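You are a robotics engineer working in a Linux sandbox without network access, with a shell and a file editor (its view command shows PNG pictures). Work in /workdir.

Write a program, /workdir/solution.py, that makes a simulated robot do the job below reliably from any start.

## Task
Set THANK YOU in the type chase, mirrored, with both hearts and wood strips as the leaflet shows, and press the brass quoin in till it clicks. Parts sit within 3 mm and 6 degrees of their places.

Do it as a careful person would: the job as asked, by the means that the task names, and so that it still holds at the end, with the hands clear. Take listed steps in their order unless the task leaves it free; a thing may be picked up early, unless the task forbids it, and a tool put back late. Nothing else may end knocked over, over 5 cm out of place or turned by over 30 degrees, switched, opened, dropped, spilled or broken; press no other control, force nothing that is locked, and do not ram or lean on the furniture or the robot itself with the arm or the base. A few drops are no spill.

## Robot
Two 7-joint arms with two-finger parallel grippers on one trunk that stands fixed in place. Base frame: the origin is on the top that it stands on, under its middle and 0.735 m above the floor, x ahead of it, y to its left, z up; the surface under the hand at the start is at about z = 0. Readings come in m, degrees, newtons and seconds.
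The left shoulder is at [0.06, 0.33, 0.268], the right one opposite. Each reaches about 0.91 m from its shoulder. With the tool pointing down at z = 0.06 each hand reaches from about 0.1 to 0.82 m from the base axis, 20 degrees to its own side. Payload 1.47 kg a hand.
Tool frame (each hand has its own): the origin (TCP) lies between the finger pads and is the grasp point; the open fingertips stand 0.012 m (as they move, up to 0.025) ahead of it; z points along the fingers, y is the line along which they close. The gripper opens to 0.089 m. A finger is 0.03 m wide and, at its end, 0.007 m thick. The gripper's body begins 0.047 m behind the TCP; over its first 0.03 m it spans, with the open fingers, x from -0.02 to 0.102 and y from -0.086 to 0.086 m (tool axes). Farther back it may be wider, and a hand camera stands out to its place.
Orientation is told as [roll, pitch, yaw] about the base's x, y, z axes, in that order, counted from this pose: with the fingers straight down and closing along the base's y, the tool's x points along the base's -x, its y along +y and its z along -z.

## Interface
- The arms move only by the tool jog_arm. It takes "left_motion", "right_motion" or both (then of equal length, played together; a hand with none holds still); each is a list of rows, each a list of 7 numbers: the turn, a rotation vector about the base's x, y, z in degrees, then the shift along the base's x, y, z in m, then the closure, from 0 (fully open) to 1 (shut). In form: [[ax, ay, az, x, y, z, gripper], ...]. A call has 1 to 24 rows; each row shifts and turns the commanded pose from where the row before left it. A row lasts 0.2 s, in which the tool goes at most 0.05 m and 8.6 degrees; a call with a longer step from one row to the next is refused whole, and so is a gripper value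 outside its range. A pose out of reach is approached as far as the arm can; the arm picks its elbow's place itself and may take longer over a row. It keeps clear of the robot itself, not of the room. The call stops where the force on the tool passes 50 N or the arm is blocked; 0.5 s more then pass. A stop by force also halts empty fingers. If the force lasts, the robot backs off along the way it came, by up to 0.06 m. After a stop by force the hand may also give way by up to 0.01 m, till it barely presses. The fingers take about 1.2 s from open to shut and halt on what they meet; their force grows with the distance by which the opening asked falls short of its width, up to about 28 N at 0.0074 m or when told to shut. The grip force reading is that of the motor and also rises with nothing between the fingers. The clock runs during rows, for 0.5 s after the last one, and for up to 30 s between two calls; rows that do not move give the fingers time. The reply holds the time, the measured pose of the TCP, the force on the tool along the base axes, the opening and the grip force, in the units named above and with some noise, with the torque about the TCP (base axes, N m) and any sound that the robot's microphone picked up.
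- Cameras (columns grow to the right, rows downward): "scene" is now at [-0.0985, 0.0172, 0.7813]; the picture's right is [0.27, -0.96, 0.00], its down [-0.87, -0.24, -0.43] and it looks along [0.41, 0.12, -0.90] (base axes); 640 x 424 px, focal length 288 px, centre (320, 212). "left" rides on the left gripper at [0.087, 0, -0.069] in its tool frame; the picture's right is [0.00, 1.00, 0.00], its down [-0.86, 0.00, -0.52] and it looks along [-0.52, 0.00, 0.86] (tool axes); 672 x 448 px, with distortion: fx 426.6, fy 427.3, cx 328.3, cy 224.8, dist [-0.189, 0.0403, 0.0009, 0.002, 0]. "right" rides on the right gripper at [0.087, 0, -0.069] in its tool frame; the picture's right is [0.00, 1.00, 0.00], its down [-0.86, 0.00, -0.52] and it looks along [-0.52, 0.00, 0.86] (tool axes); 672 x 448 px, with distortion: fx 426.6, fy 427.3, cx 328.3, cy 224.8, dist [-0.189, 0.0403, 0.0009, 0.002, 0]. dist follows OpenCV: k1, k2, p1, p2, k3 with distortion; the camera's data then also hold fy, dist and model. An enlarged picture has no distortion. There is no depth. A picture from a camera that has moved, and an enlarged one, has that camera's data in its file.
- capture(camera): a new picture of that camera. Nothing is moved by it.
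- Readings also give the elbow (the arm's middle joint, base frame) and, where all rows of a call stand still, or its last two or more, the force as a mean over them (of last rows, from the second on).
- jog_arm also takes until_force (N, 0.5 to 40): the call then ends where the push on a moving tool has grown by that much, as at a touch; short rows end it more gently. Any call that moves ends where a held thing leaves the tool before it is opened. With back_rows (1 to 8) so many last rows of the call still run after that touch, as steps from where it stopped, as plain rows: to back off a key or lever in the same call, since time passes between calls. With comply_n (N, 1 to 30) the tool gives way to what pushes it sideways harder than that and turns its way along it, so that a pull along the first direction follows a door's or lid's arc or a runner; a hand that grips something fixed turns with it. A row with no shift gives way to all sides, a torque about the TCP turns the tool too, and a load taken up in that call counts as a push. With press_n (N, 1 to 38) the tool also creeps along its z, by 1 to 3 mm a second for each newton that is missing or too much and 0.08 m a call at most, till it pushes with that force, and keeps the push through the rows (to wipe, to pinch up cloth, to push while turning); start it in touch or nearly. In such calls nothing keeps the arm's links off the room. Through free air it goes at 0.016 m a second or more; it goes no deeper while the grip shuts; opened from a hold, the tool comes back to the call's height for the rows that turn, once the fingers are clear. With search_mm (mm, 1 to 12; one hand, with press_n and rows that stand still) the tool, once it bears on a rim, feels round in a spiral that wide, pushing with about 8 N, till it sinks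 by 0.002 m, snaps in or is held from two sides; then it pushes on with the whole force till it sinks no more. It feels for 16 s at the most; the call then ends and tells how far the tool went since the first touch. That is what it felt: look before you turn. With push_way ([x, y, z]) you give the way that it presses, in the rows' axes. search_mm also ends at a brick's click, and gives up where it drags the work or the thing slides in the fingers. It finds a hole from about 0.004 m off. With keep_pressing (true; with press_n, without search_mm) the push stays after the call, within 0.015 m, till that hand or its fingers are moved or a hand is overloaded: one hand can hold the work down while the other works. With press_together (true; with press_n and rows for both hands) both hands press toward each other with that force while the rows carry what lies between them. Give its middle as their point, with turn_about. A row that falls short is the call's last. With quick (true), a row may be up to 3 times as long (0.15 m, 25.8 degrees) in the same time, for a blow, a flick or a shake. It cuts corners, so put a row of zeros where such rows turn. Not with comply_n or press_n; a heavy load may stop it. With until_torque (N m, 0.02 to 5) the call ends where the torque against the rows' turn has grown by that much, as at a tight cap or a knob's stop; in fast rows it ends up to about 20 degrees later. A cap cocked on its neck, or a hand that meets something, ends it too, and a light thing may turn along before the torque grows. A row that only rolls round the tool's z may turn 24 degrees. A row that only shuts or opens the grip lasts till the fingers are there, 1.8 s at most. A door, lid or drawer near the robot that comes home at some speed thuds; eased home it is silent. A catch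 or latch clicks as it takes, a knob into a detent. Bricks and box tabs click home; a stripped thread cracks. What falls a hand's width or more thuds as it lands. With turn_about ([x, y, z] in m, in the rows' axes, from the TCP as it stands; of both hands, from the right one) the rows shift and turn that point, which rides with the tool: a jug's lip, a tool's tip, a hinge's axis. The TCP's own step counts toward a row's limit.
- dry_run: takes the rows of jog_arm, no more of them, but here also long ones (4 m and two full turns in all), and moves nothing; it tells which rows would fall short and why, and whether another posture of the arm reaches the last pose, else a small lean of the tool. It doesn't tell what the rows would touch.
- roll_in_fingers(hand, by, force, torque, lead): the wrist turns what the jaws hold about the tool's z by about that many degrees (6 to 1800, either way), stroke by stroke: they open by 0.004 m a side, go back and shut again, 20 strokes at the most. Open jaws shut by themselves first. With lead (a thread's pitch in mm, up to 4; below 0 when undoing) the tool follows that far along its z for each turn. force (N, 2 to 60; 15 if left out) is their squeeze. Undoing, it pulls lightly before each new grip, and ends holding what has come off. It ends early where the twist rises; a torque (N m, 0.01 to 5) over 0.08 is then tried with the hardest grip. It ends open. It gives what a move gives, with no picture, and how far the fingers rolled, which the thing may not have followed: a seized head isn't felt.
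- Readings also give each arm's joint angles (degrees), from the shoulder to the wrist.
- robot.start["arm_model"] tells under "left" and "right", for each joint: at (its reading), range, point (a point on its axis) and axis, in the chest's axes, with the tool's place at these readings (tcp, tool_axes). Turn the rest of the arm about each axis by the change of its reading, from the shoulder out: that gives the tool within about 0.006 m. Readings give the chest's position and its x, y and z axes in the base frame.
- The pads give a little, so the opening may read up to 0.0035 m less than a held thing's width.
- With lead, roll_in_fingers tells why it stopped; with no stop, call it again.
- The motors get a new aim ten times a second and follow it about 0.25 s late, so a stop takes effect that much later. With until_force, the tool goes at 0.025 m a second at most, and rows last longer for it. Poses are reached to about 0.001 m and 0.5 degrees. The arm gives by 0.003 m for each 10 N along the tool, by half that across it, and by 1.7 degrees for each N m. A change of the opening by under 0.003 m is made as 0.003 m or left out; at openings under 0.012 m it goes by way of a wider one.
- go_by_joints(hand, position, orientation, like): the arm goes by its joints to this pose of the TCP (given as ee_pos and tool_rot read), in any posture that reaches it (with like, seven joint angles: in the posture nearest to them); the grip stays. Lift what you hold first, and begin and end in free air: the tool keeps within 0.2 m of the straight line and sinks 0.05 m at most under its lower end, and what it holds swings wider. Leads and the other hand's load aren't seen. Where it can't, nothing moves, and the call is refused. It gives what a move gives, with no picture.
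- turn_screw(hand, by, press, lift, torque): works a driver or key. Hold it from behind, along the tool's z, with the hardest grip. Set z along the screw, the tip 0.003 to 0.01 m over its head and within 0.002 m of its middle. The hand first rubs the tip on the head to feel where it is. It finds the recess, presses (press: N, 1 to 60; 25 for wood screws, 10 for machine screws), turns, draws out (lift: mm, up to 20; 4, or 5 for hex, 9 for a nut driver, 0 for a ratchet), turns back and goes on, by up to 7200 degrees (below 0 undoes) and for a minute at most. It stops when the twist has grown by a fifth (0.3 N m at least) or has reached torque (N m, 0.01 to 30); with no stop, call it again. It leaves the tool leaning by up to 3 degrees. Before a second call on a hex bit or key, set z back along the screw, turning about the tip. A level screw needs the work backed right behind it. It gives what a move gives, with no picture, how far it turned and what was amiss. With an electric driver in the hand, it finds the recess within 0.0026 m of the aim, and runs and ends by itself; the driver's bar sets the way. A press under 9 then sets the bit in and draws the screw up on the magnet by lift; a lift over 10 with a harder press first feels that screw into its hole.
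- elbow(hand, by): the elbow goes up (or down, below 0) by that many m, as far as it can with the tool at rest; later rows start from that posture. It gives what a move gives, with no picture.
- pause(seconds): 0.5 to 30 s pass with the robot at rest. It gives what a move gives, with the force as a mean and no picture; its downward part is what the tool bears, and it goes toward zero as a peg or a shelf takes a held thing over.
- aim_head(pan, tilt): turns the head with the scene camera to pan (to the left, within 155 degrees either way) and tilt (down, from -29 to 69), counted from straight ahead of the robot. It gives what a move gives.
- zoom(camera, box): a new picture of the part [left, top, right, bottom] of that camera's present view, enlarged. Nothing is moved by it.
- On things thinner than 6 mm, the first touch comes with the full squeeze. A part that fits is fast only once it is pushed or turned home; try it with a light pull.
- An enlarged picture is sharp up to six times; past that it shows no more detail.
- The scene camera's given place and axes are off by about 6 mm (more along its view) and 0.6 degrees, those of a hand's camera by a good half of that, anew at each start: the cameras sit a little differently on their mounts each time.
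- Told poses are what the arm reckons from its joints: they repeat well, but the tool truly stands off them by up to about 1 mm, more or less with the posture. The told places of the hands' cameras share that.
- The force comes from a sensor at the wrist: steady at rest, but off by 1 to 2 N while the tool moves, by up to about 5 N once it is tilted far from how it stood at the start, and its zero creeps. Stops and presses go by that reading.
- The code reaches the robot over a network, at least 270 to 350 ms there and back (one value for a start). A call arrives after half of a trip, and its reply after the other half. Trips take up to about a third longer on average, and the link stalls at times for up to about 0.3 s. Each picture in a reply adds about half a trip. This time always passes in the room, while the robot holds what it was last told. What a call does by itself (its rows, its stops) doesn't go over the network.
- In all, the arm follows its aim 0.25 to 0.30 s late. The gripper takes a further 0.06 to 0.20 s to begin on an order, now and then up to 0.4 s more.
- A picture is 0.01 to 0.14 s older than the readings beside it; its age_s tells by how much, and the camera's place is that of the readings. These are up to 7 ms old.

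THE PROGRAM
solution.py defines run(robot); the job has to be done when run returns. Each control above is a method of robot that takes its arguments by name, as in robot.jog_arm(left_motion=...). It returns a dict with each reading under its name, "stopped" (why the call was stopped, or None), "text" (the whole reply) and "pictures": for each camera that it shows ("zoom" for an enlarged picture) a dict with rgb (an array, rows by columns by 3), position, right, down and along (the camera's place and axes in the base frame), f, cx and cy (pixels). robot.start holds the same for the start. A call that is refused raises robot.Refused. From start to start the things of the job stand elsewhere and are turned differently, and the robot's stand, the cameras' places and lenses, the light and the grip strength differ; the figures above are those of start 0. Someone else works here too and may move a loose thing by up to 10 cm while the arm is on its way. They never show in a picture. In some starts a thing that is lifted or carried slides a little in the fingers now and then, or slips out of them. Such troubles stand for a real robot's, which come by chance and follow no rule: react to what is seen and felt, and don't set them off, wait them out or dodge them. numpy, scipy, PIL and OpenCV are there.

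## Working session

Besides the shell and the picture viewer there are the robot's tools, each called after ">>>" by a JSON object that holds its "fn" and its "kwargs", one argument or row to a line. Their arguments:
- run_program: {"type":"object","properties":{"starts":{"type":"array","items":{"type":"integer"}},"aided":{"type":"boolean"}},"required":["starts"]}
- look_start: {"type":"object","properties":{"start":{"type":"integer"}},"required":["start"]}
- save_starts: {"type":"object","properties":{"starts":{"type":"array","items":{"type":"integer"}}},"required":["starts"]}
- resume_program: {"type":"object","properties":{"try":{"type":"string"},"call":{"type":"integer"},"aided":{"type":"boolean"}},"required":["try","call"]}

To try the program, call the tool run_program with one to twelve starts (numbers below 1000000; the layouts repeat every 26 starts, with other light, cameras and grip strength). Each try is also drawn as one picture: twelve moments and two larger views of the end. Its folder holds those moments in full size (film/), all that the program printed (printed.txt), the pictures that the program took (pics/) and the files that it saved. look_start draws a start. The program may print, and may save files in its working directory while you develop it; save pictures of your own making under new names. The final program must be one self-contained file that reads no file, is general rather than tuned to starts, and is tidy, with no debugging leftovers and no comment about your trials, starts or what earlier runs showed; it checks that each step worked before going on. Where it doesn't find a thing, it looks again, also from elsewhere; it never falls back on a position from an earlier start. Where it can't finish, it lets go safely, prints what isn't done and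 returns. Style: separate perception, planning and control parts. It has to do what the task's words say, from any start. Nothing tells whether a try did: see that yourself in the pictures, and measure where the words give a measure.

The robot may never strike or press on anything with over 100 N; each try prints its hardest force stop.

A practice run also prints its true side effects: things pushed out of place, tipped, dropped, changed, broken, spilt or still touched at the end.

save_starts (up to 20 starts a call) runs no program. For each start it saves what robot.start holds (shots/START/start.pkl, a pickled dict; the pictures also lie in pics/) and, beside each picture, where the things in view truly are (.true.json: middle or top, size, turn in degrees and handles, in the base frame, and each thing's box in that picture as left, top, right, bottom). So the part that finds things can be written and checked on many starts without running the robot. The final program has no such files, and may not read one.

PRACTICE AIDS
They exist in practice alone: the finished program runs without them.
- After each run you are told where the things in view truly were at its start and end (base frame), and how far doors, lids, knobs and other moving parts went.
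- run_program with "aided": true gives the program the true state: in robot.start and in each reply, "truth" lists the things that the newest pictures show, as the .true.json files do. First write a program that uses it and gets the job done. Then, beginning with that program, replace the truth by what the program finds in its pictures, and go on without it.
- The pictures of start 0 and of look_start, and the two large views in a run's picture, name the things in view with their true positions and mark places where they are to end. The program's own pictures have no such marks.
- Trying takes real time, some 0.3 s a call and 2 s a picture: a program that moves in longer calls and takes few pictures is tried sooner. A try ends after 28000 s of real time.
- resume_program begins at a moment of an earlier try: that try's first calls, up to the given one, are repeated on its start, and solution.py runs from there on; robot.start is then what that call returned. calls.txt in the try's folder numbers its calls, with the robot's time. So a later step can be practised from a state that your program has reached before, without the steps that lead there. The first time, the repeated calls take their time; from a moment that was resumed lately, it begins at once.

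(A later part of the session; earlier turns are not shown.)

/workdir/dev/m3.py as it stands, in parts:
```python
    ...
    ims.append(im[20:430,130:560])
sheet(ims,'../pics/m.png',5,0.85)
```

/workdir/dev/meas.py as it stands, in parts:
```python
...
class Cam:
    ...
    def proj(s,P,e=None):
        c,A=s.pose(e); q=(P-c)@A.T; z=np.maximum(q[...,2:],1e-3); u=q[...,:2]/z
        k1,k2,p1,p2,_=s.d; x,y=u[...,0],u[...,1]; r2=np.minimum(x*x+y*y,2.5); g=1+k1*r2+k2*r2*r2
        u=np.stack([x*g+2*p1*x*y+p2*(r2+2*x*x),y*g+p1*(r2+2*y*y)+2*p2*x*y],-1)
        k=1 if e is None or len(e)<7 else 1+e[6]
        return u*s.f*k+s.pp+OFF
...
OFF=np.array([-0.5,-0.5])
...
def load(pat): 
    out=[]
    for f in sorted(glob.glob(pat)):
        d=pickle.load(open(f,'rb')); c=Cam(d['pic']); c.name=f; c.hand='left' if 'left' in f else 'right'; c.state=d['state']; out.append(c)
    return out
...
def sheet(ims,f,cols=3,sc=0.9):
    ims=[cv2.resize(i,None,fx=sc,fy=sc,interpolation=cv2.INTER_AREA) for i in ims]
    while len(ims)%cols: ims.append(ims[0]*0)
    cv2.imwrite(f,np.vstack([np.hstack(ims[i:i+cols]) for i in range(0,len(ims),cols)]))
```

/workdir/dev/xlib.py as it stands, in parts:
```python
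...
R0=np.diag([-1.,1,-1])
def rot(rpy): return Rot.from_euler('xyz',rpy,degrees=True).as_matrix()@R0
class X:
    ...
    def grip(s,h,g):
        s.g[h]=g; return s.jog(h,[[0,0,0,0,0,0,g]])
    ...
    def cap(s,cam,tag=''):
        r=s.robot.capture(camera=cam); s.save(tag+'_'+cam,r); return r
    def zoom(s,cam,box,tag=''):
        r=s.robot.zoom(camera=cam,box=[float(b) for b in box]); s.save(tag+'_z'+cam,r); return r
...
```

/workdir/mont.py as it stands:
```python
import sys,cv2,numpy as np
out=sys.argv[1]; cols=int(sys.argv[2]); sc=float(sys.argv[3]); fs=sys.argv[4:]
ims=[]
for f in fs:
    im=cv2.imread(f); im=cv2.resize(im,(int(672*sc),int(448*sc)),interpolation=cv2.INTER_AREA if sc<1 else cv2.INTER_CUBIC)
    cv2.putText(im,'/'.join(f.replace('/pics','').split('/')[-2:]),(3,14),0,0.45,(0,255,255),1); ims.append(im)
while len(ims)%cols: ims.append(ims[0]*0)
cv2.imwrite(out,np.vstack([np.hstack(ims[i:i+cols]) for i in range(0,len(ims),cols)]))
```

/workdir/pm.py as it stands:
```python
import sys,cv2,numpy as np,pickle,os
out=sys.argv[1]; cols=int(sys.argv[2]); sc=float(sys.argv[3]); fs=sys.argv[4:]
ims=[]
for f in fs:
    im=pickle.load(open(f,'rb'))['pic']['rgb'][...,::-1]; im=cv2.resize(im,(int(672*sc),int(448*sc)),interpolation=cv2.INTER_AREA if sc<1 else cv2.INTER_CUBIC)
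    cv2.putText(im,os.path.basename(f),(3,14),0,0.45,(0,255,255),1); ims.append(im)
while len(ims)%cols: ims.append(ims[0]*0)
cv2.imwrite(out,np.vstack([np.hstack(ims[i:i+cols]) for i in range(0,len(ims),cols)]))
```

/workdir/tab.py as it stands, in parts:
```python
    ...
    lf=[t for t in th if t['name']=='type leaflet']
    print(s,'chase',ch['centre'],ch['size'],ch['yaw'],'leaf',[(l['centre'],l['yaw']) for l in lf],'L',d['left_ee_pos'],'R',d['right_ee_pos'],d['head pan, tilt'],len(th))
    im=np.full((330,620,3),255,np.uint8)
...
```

View /workdir/pics/m.png

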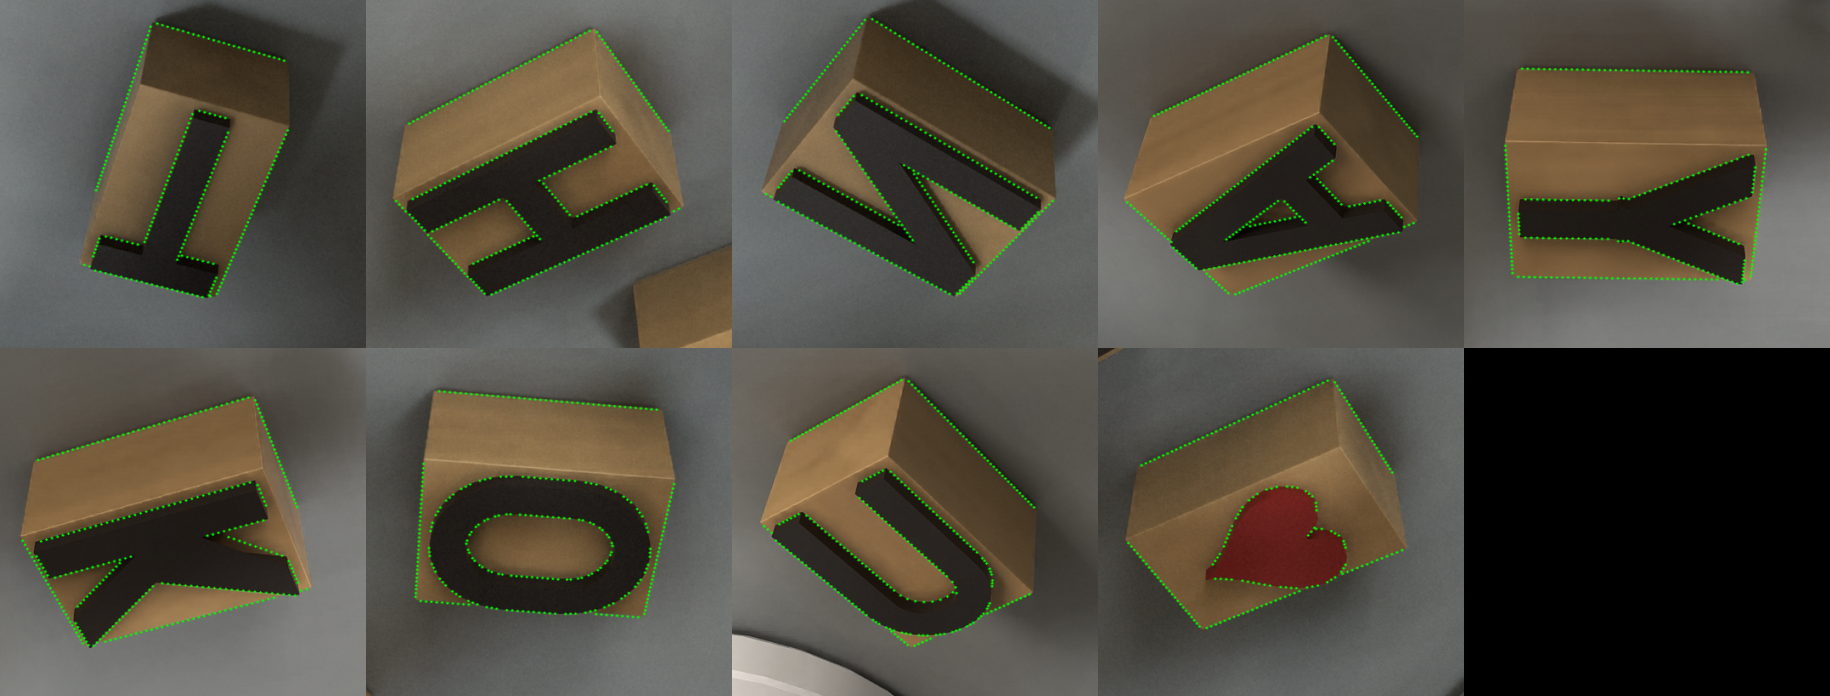

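View /workdir/pics/m2.png

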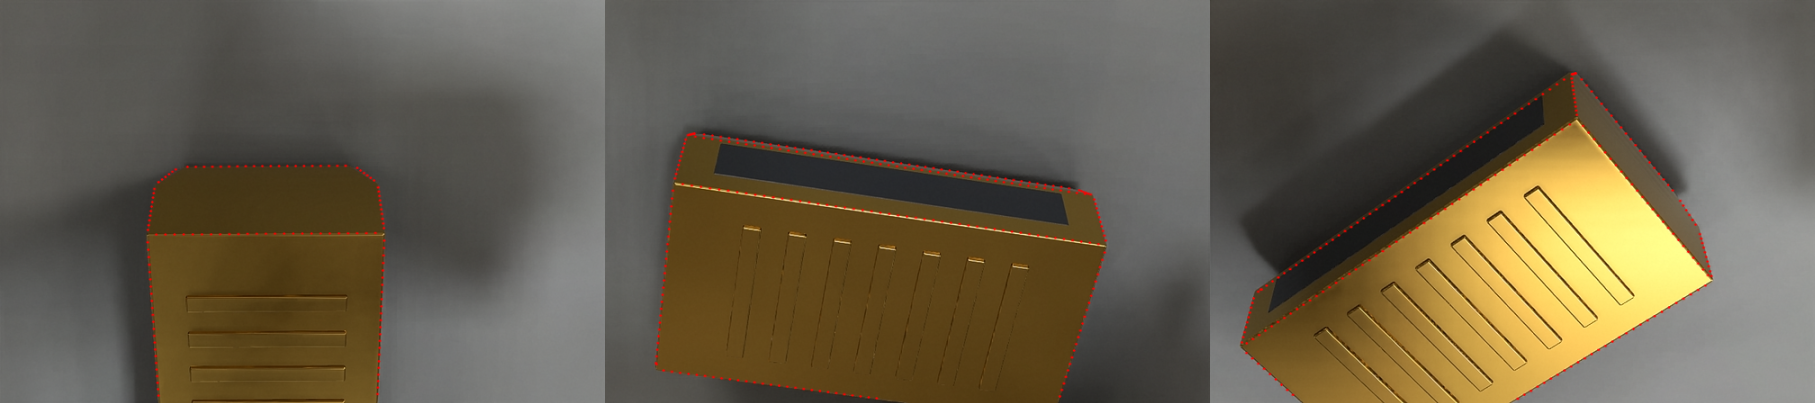

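```bash
cd /workdir
cd dev; cat > k1.py <<'E'
import pickle,glob,numpy as np
from xlib import *
np.set_printoptions(precision=4,suppress=True,linewidth=150)
for s in(0,1):
  d=pickle.load(open(f'../shots/{s}/start.pkl','rb'))
  for h in('left','right'):
    m=d['arm_model'][h]; P=np.array(m['point']);A=np.array(m['axis']);tcp=np.array(m['tcp']);T=np.array(m['tool_axes']).T
    for j in range(6,-1,-1):
        R=Rot.from_rotvec(A[j]/np.linalg.norm(A[j])*-m['at'][j],degrees=True).as_matrix()
        P[j+1:]=(P[j+1:]-P[j])@R.T+P[j]; A[j+1:]=A[j+1:]@R.T; tcp=R@(tcp-P[j])+P[j]; T=R@T
    print(h);print(np.hstack([P,A]));print(tcp,T.ravel())
print(set(tuple(pickle.load(open(f'../shots/{s}/start.pkl','rb'))['chest position']) for s in range(26)))
print(set((tuple(pickle.load(open(f'../shots/{s}/start.pkl','rb'))['arm_model']['left']['point'][0])) for s in range(26)))
for s in range(0,26,3):
    d=pickle.load(open(f'../shots/{s}/start.pkl','rb')); print(d['head pan, tilt'],[(c,p['f'],p['cx'],p['cy'],p['position']) for c,p in d['pictures'].items()][:2],d['left_joint angles'],d['right_joint angles'])
E
python3 k1.py
```

```text
left
[[ 0.06    0.33    0.      0.      0.     -1.    ]
 [ 0.06    0.33    0.      0.0001  1.      0.    ]
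 [ 0.06    0.33    0.293  -0.0001  0.     -1.    ]
 [ 0.1126  0.33    0.293  -0.0001  1.     -0.    ]
 [ 0.035   0.33    0.6354 -0.0001 -0.     -1.    ]
 [ 0.035   0.33    0.6354 -0.      1.     -0.    ]
 [-0.041   0.33    0.7325 -0.0001  0.     -1.    ]]
[-0.0409  0.3301  0.8823] [-1.      0.      0.0001 -0.     -1.     -0.      0.0001 -0.      1.    ]
right
[[ 0.06   -0.33    0.      0.      0.      1.    ]
 [ 0.06   -0.33    0.     -0.      1.      0.    ]
 [ 0.06   -0.33    0.293  -0.      0.      1.    ]
 [ 0.1125 -0.33    0.293  -0.0001  1.      0.    ]
 [ 0.035  -0.33    0.6356 -0.     -0.      1.    ]
 [ 0.035  -0.33    0.6356 -0.      1.      0.    ]
 [-0.041  -0.33    0.7326  0.0001 -0.0001  1.    ]]
[-0.0409 -0.33    0.8824] [-1.     -0.      0.0001  0.     -1.     -0.0001  0.0001 -0.0002  1.    ]
left
[[ 0.06    0.33    0.      0.      0.     -1.    ]
 [ 0.06    0.33    0.     -0.0001  1.      0.    ]
 [ 0.06    0.33    0.2931 -0.0001  0.     -1.    ]
 [ 0.1125  0.33    0.293  -0.0001  1.      0.    ]
 [ 0.035   0.33    0.6355 -0.     -0.     -1.    ]
 [ 0.035   0.33    0.6355 -0.0001  1.      0.0001]
 [-0.0411  0.33    0.7325  0.0001 -0.     -1.    ]]
[-0.0412  0.3299  0.8823] [-1.     -0.     -0.0001  0.     -1.      0.     -0.0001  0.      1.    ]
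right
[[ 0.06   -0.33    0.      0.      0.      1.    ]
 [ 0.06   -0.33    0.     -0.      1.      0.    ]
 [ 0.06   -0.33    0.293   0.      0.      1.    ]
 [ 0.1125 -0.33    0.293  -0.0001  1.      0.    ]
 [ 0.0351 -0.33    0.6355  0.0001 -0.0001  1.    ]
 [ 0.0351 -0.33    0.6355 -0.0002  1.      0.    ]
 [-0.0409 -0.3301  0.7325  0.0001 -0.      1.    ]]
[-0.0409 -0.33    0.8823] [-1.      0.0003  0.0001 -0.0003 -1.     -0.      0.0001 -0.      1.    ]
{(-0.0, 0.0001, 0.268), (-0.0001, 0.0001, 0.2681), (0.0002, -0.0001, 0.2679), (0.0001, 0.0001, 0.2682), (-0.0, -0.0, 0.2681), (0.0, -0.0002, 0.2679), (-0.0, -0.0001, 0.2681), (-0.0, 0.0001, 0.2678), (-0.0001, 0.0001, 0.2679), (0.0002, -0.0, 0.2681), (0.0, -0.0, 0.268), (0.0001, -0.0002, 0.268), (0.0003, 0.0001, 0.268), (-0.0001, -0.0, 0.2679), (0.0001, 0.0001, 0.268), (-0.0002, 0.0, 0.2678), (0.0002, 0.0, 0.268), (-0.0001, -0.0001, 0.268), (0.0001, -0.0, 0.2681), (0.0, 0.0001, 0.2681), (-0.0001, -0.0001, 0.2679), (0.0001, -0.0, 0.268)}
{(0.06, 0.33, 0.0)}
[15.6, 64.5] [('scene', 287.5, 320.0, 212.0, array([-0.0985,  0.0172,  0.7813])), ('right', 426.6, 328.3, 224.8, array([0.3743, 0.0247, 0.4023]))] [-71.0, -14.7, -0.6, 124.9, -0.2, 69.8, 108.5] [35.0, 11.8, 7.5, 85.1, -1.5, 83.2, -137.6]
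[-17.4, 64.6] [('scene', 276.6, 320.0, 212.0, array([-0.0992, -0.019 ,  0.7811])), ('right', 426.6, 328.3, 224.8, array([ 0.0995, -0.709 ,  0.3704]))] [45.3, 5.2, 4.4, 92.9, -0.4, 82.0, -130.2] [-69.3, -15.3, -2.0, 120.6, -0.5, 74.6, 108.8]
[13.2, 63.5] [('scene', 274.1, 320.0, 212.0, array([-0.0966,  0.0149,  0.7823])), ('right', 426.6, 328.3, 224.8, array([ 0.3561, -0.1369,  0.3609]))] [61.7, -32.7, -24.4, 124.7, -12.9, 85.8, -138.2] [83.3, -16.2, -50.2, 116.6, -12.9, 74.3, -142.2]
[-23.2, 65.6] [('scene', 266.4, 320.0, 212.0, array([-0.1026, -0.0246,  0.78  ])), ('right', 426.6, 328.3, 224.8, array([-0.0183, -0.7319,  0.3318]))] [31.0, 11.1, 11.4, 91.5, -2.2, 77.7, -137.3] [-87.6, -14.5, -1.1, 126.2, -0.3, 68.3, 91.4]
[-5.6, 65.7] [('scene', 277.0, 320.0, 212.0, array([-0.0981, -0.0061,  0.7799])), ('right', 426.6, 328.3, 224.8, array([ 0.3312, -0.4842,  0.4079]))] [32.7, 9.2, 7.8, 98.2, -1.3, 72.7, -139.2] [-64.2, -21.5, 33.5, 116.1, 11.7, 82.3, 145.8]
[39.0, 66.9] [('scene', 240.2, 320.0, 212.0, array([-0.1128,  0.0382,  0.7784])), ('right', 426.6, 328.3, 224.8, array([0.3706, 0.0718, 0.3316]))] [-51.8, -24.7, 12.4, 121.5, 5.1, 82.7, 138.8] [41.3, 17.4, 4.7, 88.7, -1.4, 73.9, -133.9]
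[13.7, 64.9] [('scene', 278.2, 320.0, 212.0, array([-0.0986,  0.015 ,  0.7807])), ('right', 426.6, 328.3, 224.8, array([ 0.2853, -0.1229,  0.3753]))] [66.9, -43.8, -40.0, 131.9, -26.5, 85.0, -141.9] [55.1, -21.8, -18.0, 124.3, -6.8, 76.5, -140.2]
[20.1, 62.5] [('scene', 302.5, 320.0, 212.0, array([-0.0977,  0.0229,  0.7835])), ('right', 426.6, 328.3, 224.8, array([0.3765, 0.012 , 0.3853]))] [-31.2, -18.9, 4.2, 124.8, 1.4, 74.2, 152.4] [30.8, 10.0, 10.8, 90.3, -1.9, 79.8, -138.2]
[-28.3, 63.4] [('scene', 292.7, 320.0, 212.0, array([-0.1025, -0.0309,  0.7824])), ('right', 426.6, 328.3, 224.8, array([-0.0184, -0.7296,  0.3276]))] [39.1, 13.5, 3.9, 96.0, -1.0, 70.6, -136.9] [-86.8, -14.3, -1.9, 126.8, -0.5, 67.5, 91.6]
```

```bash
cd /workdir; cat > dev/kin.py <<'E'
import numpy as np
SH={'left':np.array([0.06,0.33,0.268]),'right':np.array([0.06,-0.33,0.268])}
SG={'left':np.array([-1,1,-1,1,-1,1,-1.]),'right':np.ones(7)}
LO=np.radians([-175,-116,-175,-3,-175,-95,-175]);HI=np.radians([175,118,175,181,175,178,175])
OFFS=np.array([[0,0,0],[0,0,0],[0,0,0],[0.0525,0,0.293],[-0.0775,0,0.3425],[0,0,0],[-0.076,0,0.247]])
def axrot(a,k):
    c,s=np.cos(a),np.sin(a);o,z=np.ones_like(c),np.zeros_like(c)
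    m=[c,-s,z,s,c,z,z,z,o] if k==2 else [c,z,s,z,o,z,-s,z,c]
    return np.stack(m,-1).reshape(np.shape(a)+(3,3))
def frames(h,q):
    q=np.asarray(q);R=np.broadcast_to(np.eye(3),q.shape[:-1]+(3,3));p=np.broadcast_to(SH[h],q.shape[:-1]+(3,));Rs=[];ps=[]
    for j in range(7):
        p=p+R@OFFS[j];R=R@axrot(q[...,j],2 if j%2==0 else 1);Rs.append(R);ps.append(p)
    Rs[6]=Rs[6]*[-1,-1,1]
    return np.stack(ps,-2),np.stack(Rs,-3)
def ik(h,p,R,step=2):
    q7=np.radians(np.arange(-175,175.1,step))
    R6=(R*[-1,-1,1])@axrot(-q7,2);W=p-R6@OFFS[6]-SH[h];d=np.linalg.norm(W,axis=1)
    a,b=OFFS[3],OFFS[4];la,lb=np.linalg.norm(a),np.linalg.norm(b)
    c=(d*d-la*la-lb*lb)/(2*la*lb);ok=abs(c)<1
    q4=np.arccos(c.clip(-1,1))+np.arctan2(a[0],a[2])-np.arctan2(b[0],b[2])
    w=np.einsum('nji,j->ni',axrot(q4,1),a)+b
    v=np.einsum('nji,nj->ni',R6,W);out=[]
    rad=np.hypot(v[:,0],v[:,2])
    ok&=(abs(w[:,2])<rad)
    for s in(1,-1):
        q6=np.arctan2(-v[:,0],v[:,2])+s*np.arccos((w[:,2]/rad).clip(-1,1))
        u=np.einsum('nij,nj->ni',axrot(q6,1),v)
        q5=np.arctan2(w[:,1],w[:,0])-np.arctan2(u[:,1],u[:,0])
        M=R6@axrot(-q6,1)@axrot(-q5,2)@axrot(-q4,1)
        for t in(1,-1):
            q=np.stack([np.arctan2(t*M[:,1,2],t*M[:,0,2]),t*np.arccos(M[:,2,2].clip(-1,1)),np.arctan2(t*M[:,2,1],-t*M[:,2,0]),q4,q5,q6,q7],1)
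            q=(q+np.pi)%(2*np.pi)-np.pi;q[:,3]=q4
            out.append(q[ok&(q>LO).all(1)&(q<HI).all(1)])
    return np.concatenate(out)
def reading(h,q): return [float(a) for a in np.degrees(q)*SG[h]]
def joints(h,r): return np.radians(r[h+'_joint angles'])*SG[h]
E
cd dev; cat > k2.py <<'E'
from kin import *; from xlib import *; import glob,time
for f in sorted(glob.glob('../runs/006_start0/*.pkl'))[::4]:
    s=pickle.load(open(f,'rb'))['state']
    for h in('left','right'):
        q=joints(h,s);p,R=frames(h,q);t=time.time();Q=ik(h,np.array(s[h+'_ee_pos']),rot(s[h+'_tool_rot']));t=time.time()-t
        pp,RR=frames(h,Q)
        print(h,np.round((p[6]-s[h+'_ee_pos'])*1000,1),round(np.degrees(Rot.from_matrix(R[6]@rot(s[h+'_tool_rot']).T).magnitude()),2),len(Q),np.degrees(abs(Q-q).max(1).min()).round(1),abs(pp[:,6]-s[h+'_ee_pos']).max().round(6),round(t,4),end=' | ')
    print()
E
python3 k2.py
cat > e3.py <<'E'
def rpy(R): return [float(a) for a in Rot.from_matrix(R@R0).as_euler('xyz',degrees=True)]
def goto(x,h,p,R,cost=None):
    Q=ik(h,np.array(p),R)
    if not len(Q): print('no ik',p); return
    P,_=frames(h,Q)
    c=abs(Q[:,2])*0.3+abs(Q[:,4])*0.1+0.1*abs(Q[:,0])-P[:,3,2]*3 if cost is None else cost(Q)
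    q=Q[c.argmin()]; t0=x.r['clock']; q0=joints(h,x.r)
    try:
        x.r=x.robot.go_by_joints(hand=h,position=[float(a) for a in p],orientation=rpy(R),like=reading(h,q))
        print('goto',h,np.round(p,3),'dq',np.degrees(abs(q-q0).max()).round(),'dt',round(x.r['clock']-t0,1),'like',np.round(reading(h,q)),'got',x.r[h+'_joint angles'],x.r[h+'_ee_pos'],x.r[h+'_tool_rot'],x.r['stopped'],[k for k in x.r if k not in x.robot.start])
    except x.robot.Refused as e: print('refused',h,p,e)
def look(eye,at,up=(0,0,1)):
    a=np.array(at,float)-eye;a/=np.linalg.norm(a);r=np.cross(a,up);r/=np.linalg.norm(r);d=np.cross(a,r)
    R=np.array([r,d,a]).T@np.array([[0,1,0],[-0.8567,0,-0.516],[-0.516,0,0.8567]])
    return np.array(eye)-R@[0.087,0,-0.069],R
def szoom(x,P,half,tag):
    c=x.sc;q=np.array([c['right'],c['down'],c['along']])@(np.array(P)-c['position']);u=q[:2]/q[2]*c['f']+[320,212];w=half/q[2]*c['f']
    x.zoom('scene',[u[0]-1.51*w,u[1]-w,u[0]+1.51*w,u[1]+w],tag)
def run(robot):
    x=X(robot)
    x.r=robot.aim_head(pan=0,tilt=50); print(x.r['pictures'].keys(),x.r['clock'])
    x.sc=x.cap('scene','s')['pictures']['scene']; c=x.sc
    h='right'
    P=np.array([0.28,0.0,0.33]);v=P-c['position'];v/=np.linalg.norm(v);z=np.array([0,1.,0]);z-=v*(v@z);z/=np.linalg.norm(z)
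    R=np.array([v,np.cross(z,v),z]).T
    goto(x,h,P,R)
    x.cap('scene','arm')
    for w in(0.089,0.05,0.042,0.02,0):
        x.grip(h,1-w/0.089); szoom(x,P-z*0.04,0.1,'gripx')
    szoom(x,P,0.04,'gripx')
    R=np.array([np.cross(v,z),v,z]).T
    goto(x,h,P,R)
    szoom(x,P,0.04,'gripy');szoom(x,P-z*0.08,0.13,'gripy')
    x.grip(h,0);szoom(x,P,0.04,'gripy')
    x.cap('scene','arm')
    goto(x,h,[0.3,-0.55,0.3],rot([0,0,90]))
    h='left'
    goto(x,h,*look([0.3,0.62,0.3],[0.3,0,0.3],(0,0,-1)));x.cap(h,'side')
    goto(x,h,*look([0.45,0.65,0.2],[0.55,0,0.1],(0,0,-1)));x.cap(h,'side')
    goto(x,h,*look([0.55,0.3,0.5],[0,-0.1,0.35],(0,0,-1)));x.cap(h,'side')
    goto(x,h,*look([0.3,0.3,0.35],[0,0,0.3],(0,0,-1)));x.cap(h,'side')
    goto(x,h,*look([0.35,0.0,0.45],[0.1,-0.4,0.3],(0,0,-1)));x.cap(h,'side')
    goto(x,'right',[0.35,-0.33,0.1],rot([0,0,90]));x.cap(h,'side')
    goto(x,h,[0.3,0.55,0.25],rot([0,0,-90]))
    h='right'
    goto(x,h,*look([0.05,-0.62,0.4],[0.0,0,0.35],(0,0,-1)));x.cap(h,'side')
    goto(x,h,*look([0.35,-0.15,0.4],[0.15,0.4,0.33],(0,0,-1)));x.cap(h,'side')
    goto(x,h,*look([0.5,-0.45,0.2],[0.53,0.1,0.13],(0,0,-1)));x.cap(h,'side')
    goto(x,h,*look([0.2,-0.2,0.25],[0,0,0.15],(0,0,-1)));x.cap(h,'side')
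E
cat xlib.py kin.py e3.py > ../solution.py
```

```text
left [-0.3 -0.1 -1. ] 0.1 222 2.3 0.0 0.001 | right [-0.5  0.1 -0. ] 0.06 93 1.3 0.0 0.0006 | 
left [-0.3 -0.1 -1. ] 0.1 222 2.3 0.0 0.0006 | right [-0.5  0.1 -0. ] 0.06 93 1.3 0.0 0.0005 | 
left [-0.1  0.3 -0.3] 0.01 222 2.3 0.0 0.0005 | right [-0.4  0.6  0.3] 0.1 93 2.1 0.0 0.0005 | 
left [-0.1  0.3 -0.3] 0.01 222 2.3 0.0 0.0005 | right [-0.5  0.3  0.1] 0.08 93 2.4 0.0 0.0005 | 
left [-0.3 -0.1 -1. ] 0.1 222 2.3 0.0 0.0005 | right [ 0.8 -0.4 -0. ] 0.11 180 1.9 0.0 0.0005 | 
left [-0.3 -0.2 -1. ] 0.1 222 2.3 0.0 0.0005 | right [ 0.3 -0.  -0.5] 0.06 217 37.2 0.0 0.0005 | 
left [-0.1  0.3 -0.3] 0.01 222 2.3 0.0 0.0005 | right [-0.3  0.3  0.1] 0.14 211 1.7 0.0 0.0005 | 
left [ 0.4 -0.3 -1. ] 0.13 222 2.2 0.0 0.0005 | right [-0.2  0.1 -0.2] 0.07 232 1.0 0.0 0.0005 | 
left [ 0.1  0.  -0.4] 0.06 237 2.3 0.0 0.0005 | right [ 0.4  0.  -0.1] 0.11 259 0.4 0.0 0.0005 | 
left [-0.2 -0.2 -0.3] 0.08 261 1.3 0.0 0.0005 | right [-0.2 -0.3 -0.6] 0.12 259 0.4 0.0 0.0005 | 
```

>>> {"fn": "run_program", "kwargs": {
  "starts": [0]
}}

```text
start 0: the program ran to its end; ended at 62 s after 42 calls; force stops 0; side effects: none; picture: runs/007_start0/film.png
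truly, at the start (base frame, m): type chase middle [0.29, 0.2, 0.009], turned -90.0 degrees; letter t type block middle [0.115, 0.207, 0.012], turned 20.0 degrees; letter h type block middle [0.308, -0.048, 0.012], turned -28.0 degrees; letter a type block middle [0.252, 0.393, 0.012], turned 100.0 degrees; letter n type block middle [0.117, 0.099, 0.012], turned 93.0 degrees; letter k type block middle [0.27, 0.526, 0.012], turned 140.0 degrees; wood furniture strip middle [0.34, 0.379, 0.006], turned 97.0 degrees; heart type block middle [0.369, -0.064, 0.012], turned -31.0 degrees; letter y type block middle [0.408, 0.512, 0.012], turned -61.0 degrees; letter o type block middle [0.33, 0.039, 0.012], turned 114.0 degrees; letter u type block middle [0.154, 0.412, 0.012], turned 14.0 degrees; heart type block middle [0.185, 0.054, 0.012], turned -67.0 degrees; wood furniture strip middle [0.159, -0.063, 0.006], turned -46.0 degrees; brass spring quoin middle [0.423, 0.405, 0.009], turned 0.0 degrees; type leaflet middle [0.534, 0.08, 0.133], turned -90.0 degrees; album front cover middle [0.247, 0.723, 0.011], turned 180.0 degrees
truly, at the end (base frame, m): type chase middle [0.29, 0.2, 0.009], turned -90.0 degrees; letter t type block middle [0.115, 0.207, 0.012], turned 20.0 degrees; letter h type block middle [0.308, -0.048, 0.012], turned -28.0 degrees; letter a type block middle [0.252, 0.393, 0.012], turned 100.0 degrees; letter n type block middle [0.117, 0.099, 0.012], turned 93.0 degrees; letter k type block middle [0.27, 0.526, 0.012], turned 140.0 degrees; wood furniture strip middle [0.34, 0.379, 0.006], turned 97.0 degrees; heart type block middle [0.369, -0.064, 0.012], turned -31.0 degrees; letter y type block middle [0.408, 0.512, 0.012], turned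 -61.0 degrees; letter o type block middle [0.33, 0.039, 0.012], turned 114.0 degrees; letter u type block middle [0.154, 0.412, 0.012], turned 14.0 degrees; heart type block middle [0.185, 0.054, 0.012], turned -67.0 degrees; wood furniture strip middle [0.159, -0.063, 0.006], turned -46.0 degrees; brass spring quoin middle [0.423, 0.405, 0.009], turned 0.0 degrees; chipboard spacer middle [0.395, 0.575, 0.011], turned -90.0 degrees; chipboard spacer middle [0.395, 0.621, 0.011], turned -90.0 degrees
.0 dt 5.7 like [ 36.   4. -17. 157. -72. -85. 161.] got [105.6, -86.2, -73.8, 173.4, 4.2, -9.5, 65.1] [0.2791, -0.0001, 0.3295] [-90.2, -52.6, -179.8] None []
goto right [0.28 0.   0.33] dq 90.0 dt 3.8 like [ 36.   4. -17. 157. -72. -85.  71.] got [39.5, 4.2, -20.6, 157.2, -71.3, -85.2, 71.0] [0.2803, -0.0002, 0.3305] [-90.1, 37.4, 179.7] None []
goto right [ 0.3  -0.55  0.3 ] dq 162.0 dt 5.3 like [-44. -30.   1. 133.   0.  77.  47.] got [-42.7, -30.1, 0.1, 132.9, 0.1, 77.3, 47.4] [0.2994, -0.5499, 0.3004] [0.0, -0.1, 89.9] None []
goto left [0.3   0.516 0.339] dq 76.0 dt 2.6 like [-68.   3.   7. 106.  29. 123.  33.] got [-58.8, 2.7, -2.5, 106.1, 29.3, 123.1, 32.5] [0.3003, 0.5159, 0.3388] [0.1, -58.9, -90.3] None []
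goto left [0.467 0.543 0.223] dq 27.0 dt 2.2 like [-46.  20.  -2.  99.  38.  96.  43.] got [-45.7, 20.7, -1.7, 98.7, 37.5, 96.4, 43.0] [0.4668, 0.5424, 0.2227] [-0.3, -50.3, -81.3] None []
no ik [0.4610811  0.23533171 0.51561397]
goto left [0.224 0.224 0.376] dq 52.0 dt 3.3 like [ -9. -31.  -1. 129.  33. 123.  43.] got [-8.7, -31.1, -1.3, 129.7, 32.6, 123.0, 43.0] [0.2232, 0.2236, 0.3765] [0.4, -52.3, -135.2] None []
goto left [ 0.291 -0.094  0.456] dq 54.0 dt 3.3 like [ 39.  -9.   3. 100.  41.  82.  97.] got [39.5, -8.9, 2.9, 100.3, 41.4, 81.9, 96.9] [0.2918, -0.0935, 0.4554] [0.2, -41.3, -122.1] None []
goto right [ 0.35 -0.33  0.1 ] dq 45.0 dt 2.4 like [  2. -23.  -2. 163.  -1.  40.  91.] got [0.8, -22.9, -0.8, 162.7, -0.8, 40.4, 90.7] [0.3496, -0.3298, 0.0996] [0.2, 0.2, 90.0] None []
goto left [0.3  0.55 0.25] dq 83.0 dt 3.9 like [-44. -29.   1. 141.   1.  69.  47.] got [-42.9, -29.4, 0.3, 140.7, 0.3, 68.7, 47.1] [0.3003, 0.5494, 0.2504] [0.2, -0.1, -90.2] None []
goto right [ 0.041 -0.514  0.43 ] dq 103.0 dt 3.0 like [-90. -11.   1. 102.  -6. 143.  -7.] got [-87.5, -11.2, -1.8, 102.4, -5.5, 142.9, -6.3] [0.0409, -0.5137, 0.4304] [0.1, -54.2, 94.5] None []
goto right [ 0.313 -0.049  0.426] dq 106.0 dt 3.7 like [ 18. -28.  -1. 125.  52.  87.  83.] got [18.0, -28.0, -0.3, 125.2, 51.9, 87.2, 82.9] [0.3132, -0.0485, 0.4264] [-0.3, -52.0, 110.2] None []
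goto right [ 0.506 -0.342  0.226] dq 36.0 dt 3.0 like [-10.   8. -16. 117.  49.  84.  49.] got [-7.6, 8.1, -17.6, 117.2, 49.2, 84.5, 49.0] [0.5063, -0.3405, 0.2263] [0.1, -51.7, 86.9] None []
goto right [ 0.121 -0.121  0.252] dq 190.0 dt 5.4 like [  24.  -20.    1.  148. -141.  -73. -129.] got [24.8, -20.1, 0.9, 147.8, -140.8, -72.4, -128.3] [0.121, -0.1196, 0.2528] [0.3, -39.4, 134.8] None []
```

```bash
cd /workdir; head -3 runs/007_start0/printed.txt | cut -c1-300; ls runs/007_start0/*.pkl | xargs -n1 basename | tr '\n' ' '; cd dev; cat > m5.py <<'E'
from meas import *; from xlib import rot
cams=load('../runs/007_start0/*grip*'); ims=[]
for i,c in enumerate(cams):
    p=np.array(c.state['right_ee_pos']);R=rot(c.state['right_tool_rot'])
    big=i in(0,2,4,7)
    if i in(1,3): continue
    s=0.0004 if big else 0.000125
    zc=-0.06 if big else 0
    if i==7: s=0.0006; zc=-0.1
    U,V=np.meshgrid((np.arange(600)-300)*s,(np.arange(500)-250)*s+zc)
    L=np.stack([U*0,U,V],-1) if 'gripx' in c.name else np.stack([U,U*0,V],-1)
    uv=c.proj(L@R.T+p).astype(np.float32); im=cv2.remap(c.rgb[...,::-1],uv[...,0],uv[...,1],cv2.INTER_LINEAR)
    im=(255*(im/255)**0.55).astype(np.uint8); g=0.02 if big else 0.005
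    for k in range(-12,13):
        a=int(round(k*g/s+300)); cv2.line(im,(a,0),(a,499),(0,0,255) if k==0 else (160,160,0),1); cv2.putText(im,str(round(k*g*1000)),(a+1,495),0,.35,(0,255,255))
        a=int(round((k*g-zc)/s+250)); cv2.line(im,(0,a),(599,a),(0,0,255) if k==0 else (160,160,0),1); cv2.putText(im,str(round(k*g*1000)),(0,a-1),0,.35,(0,255,255))
    cv2.putText(im,str(c.state['right_grip_width']),(500,20),0,.6,(0,255,255)); ims.append(im)
sheet(ims[:3]+[ims[3],ims[4],ims[5]],'../pics/m.png',3,1)
E
python3 m5.py; cd ..; python3 pm.py pics/m2.png 3 0.9 runs/007_start0/*side*
```

```text
dict_keys([]) 1.4
goto right [0.28 0.   0.33] dq 299.0 dt 5.7 like [ 36.   4. -17. 157. -72. -85. 161.] got [105.6, -86.2, -73.8, 173.4, 4.2, -9.5, 65.1] [0.2791, -0.0001, 0.3295] [-90.2, -52.6, -179.8] None []
goto right [0.28 0.   0.33] dq 90.0 dt 3.8 like [ 36.   4. -17. 157. -72. -85.  71.] got [39.5, 4.2, -20.6, 157.2, -71.3, -85.2, 71.0] [0.2803, -0.0002, 0.3305] [-90.1, 37.4, 179.7] None []
000_s_scene.pkl 001_arm_scene.pkl 002_gripx_zscene.pkl 003_gripx_zscene.pkl 004_gripx_zscene.pkl 005_gripx_zscene.pkl 006_gripx_zscene.pkl 007_gripx_zscene.pkl 008_gripy_zscene.pkl 009_gripy_zscene.pkl 010_gripy_zscene.pkl 011_arm_scene.pkl 012_side_left.pkl 013_side_left.pkl 014_side_left.pkl 015_side_left.pkl 016_side_left.pkl 017_side_left.pkl 018_side_right.pkl 019_side_right.pkl 020_side_right.pkl 021_side_right.pkl 
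```

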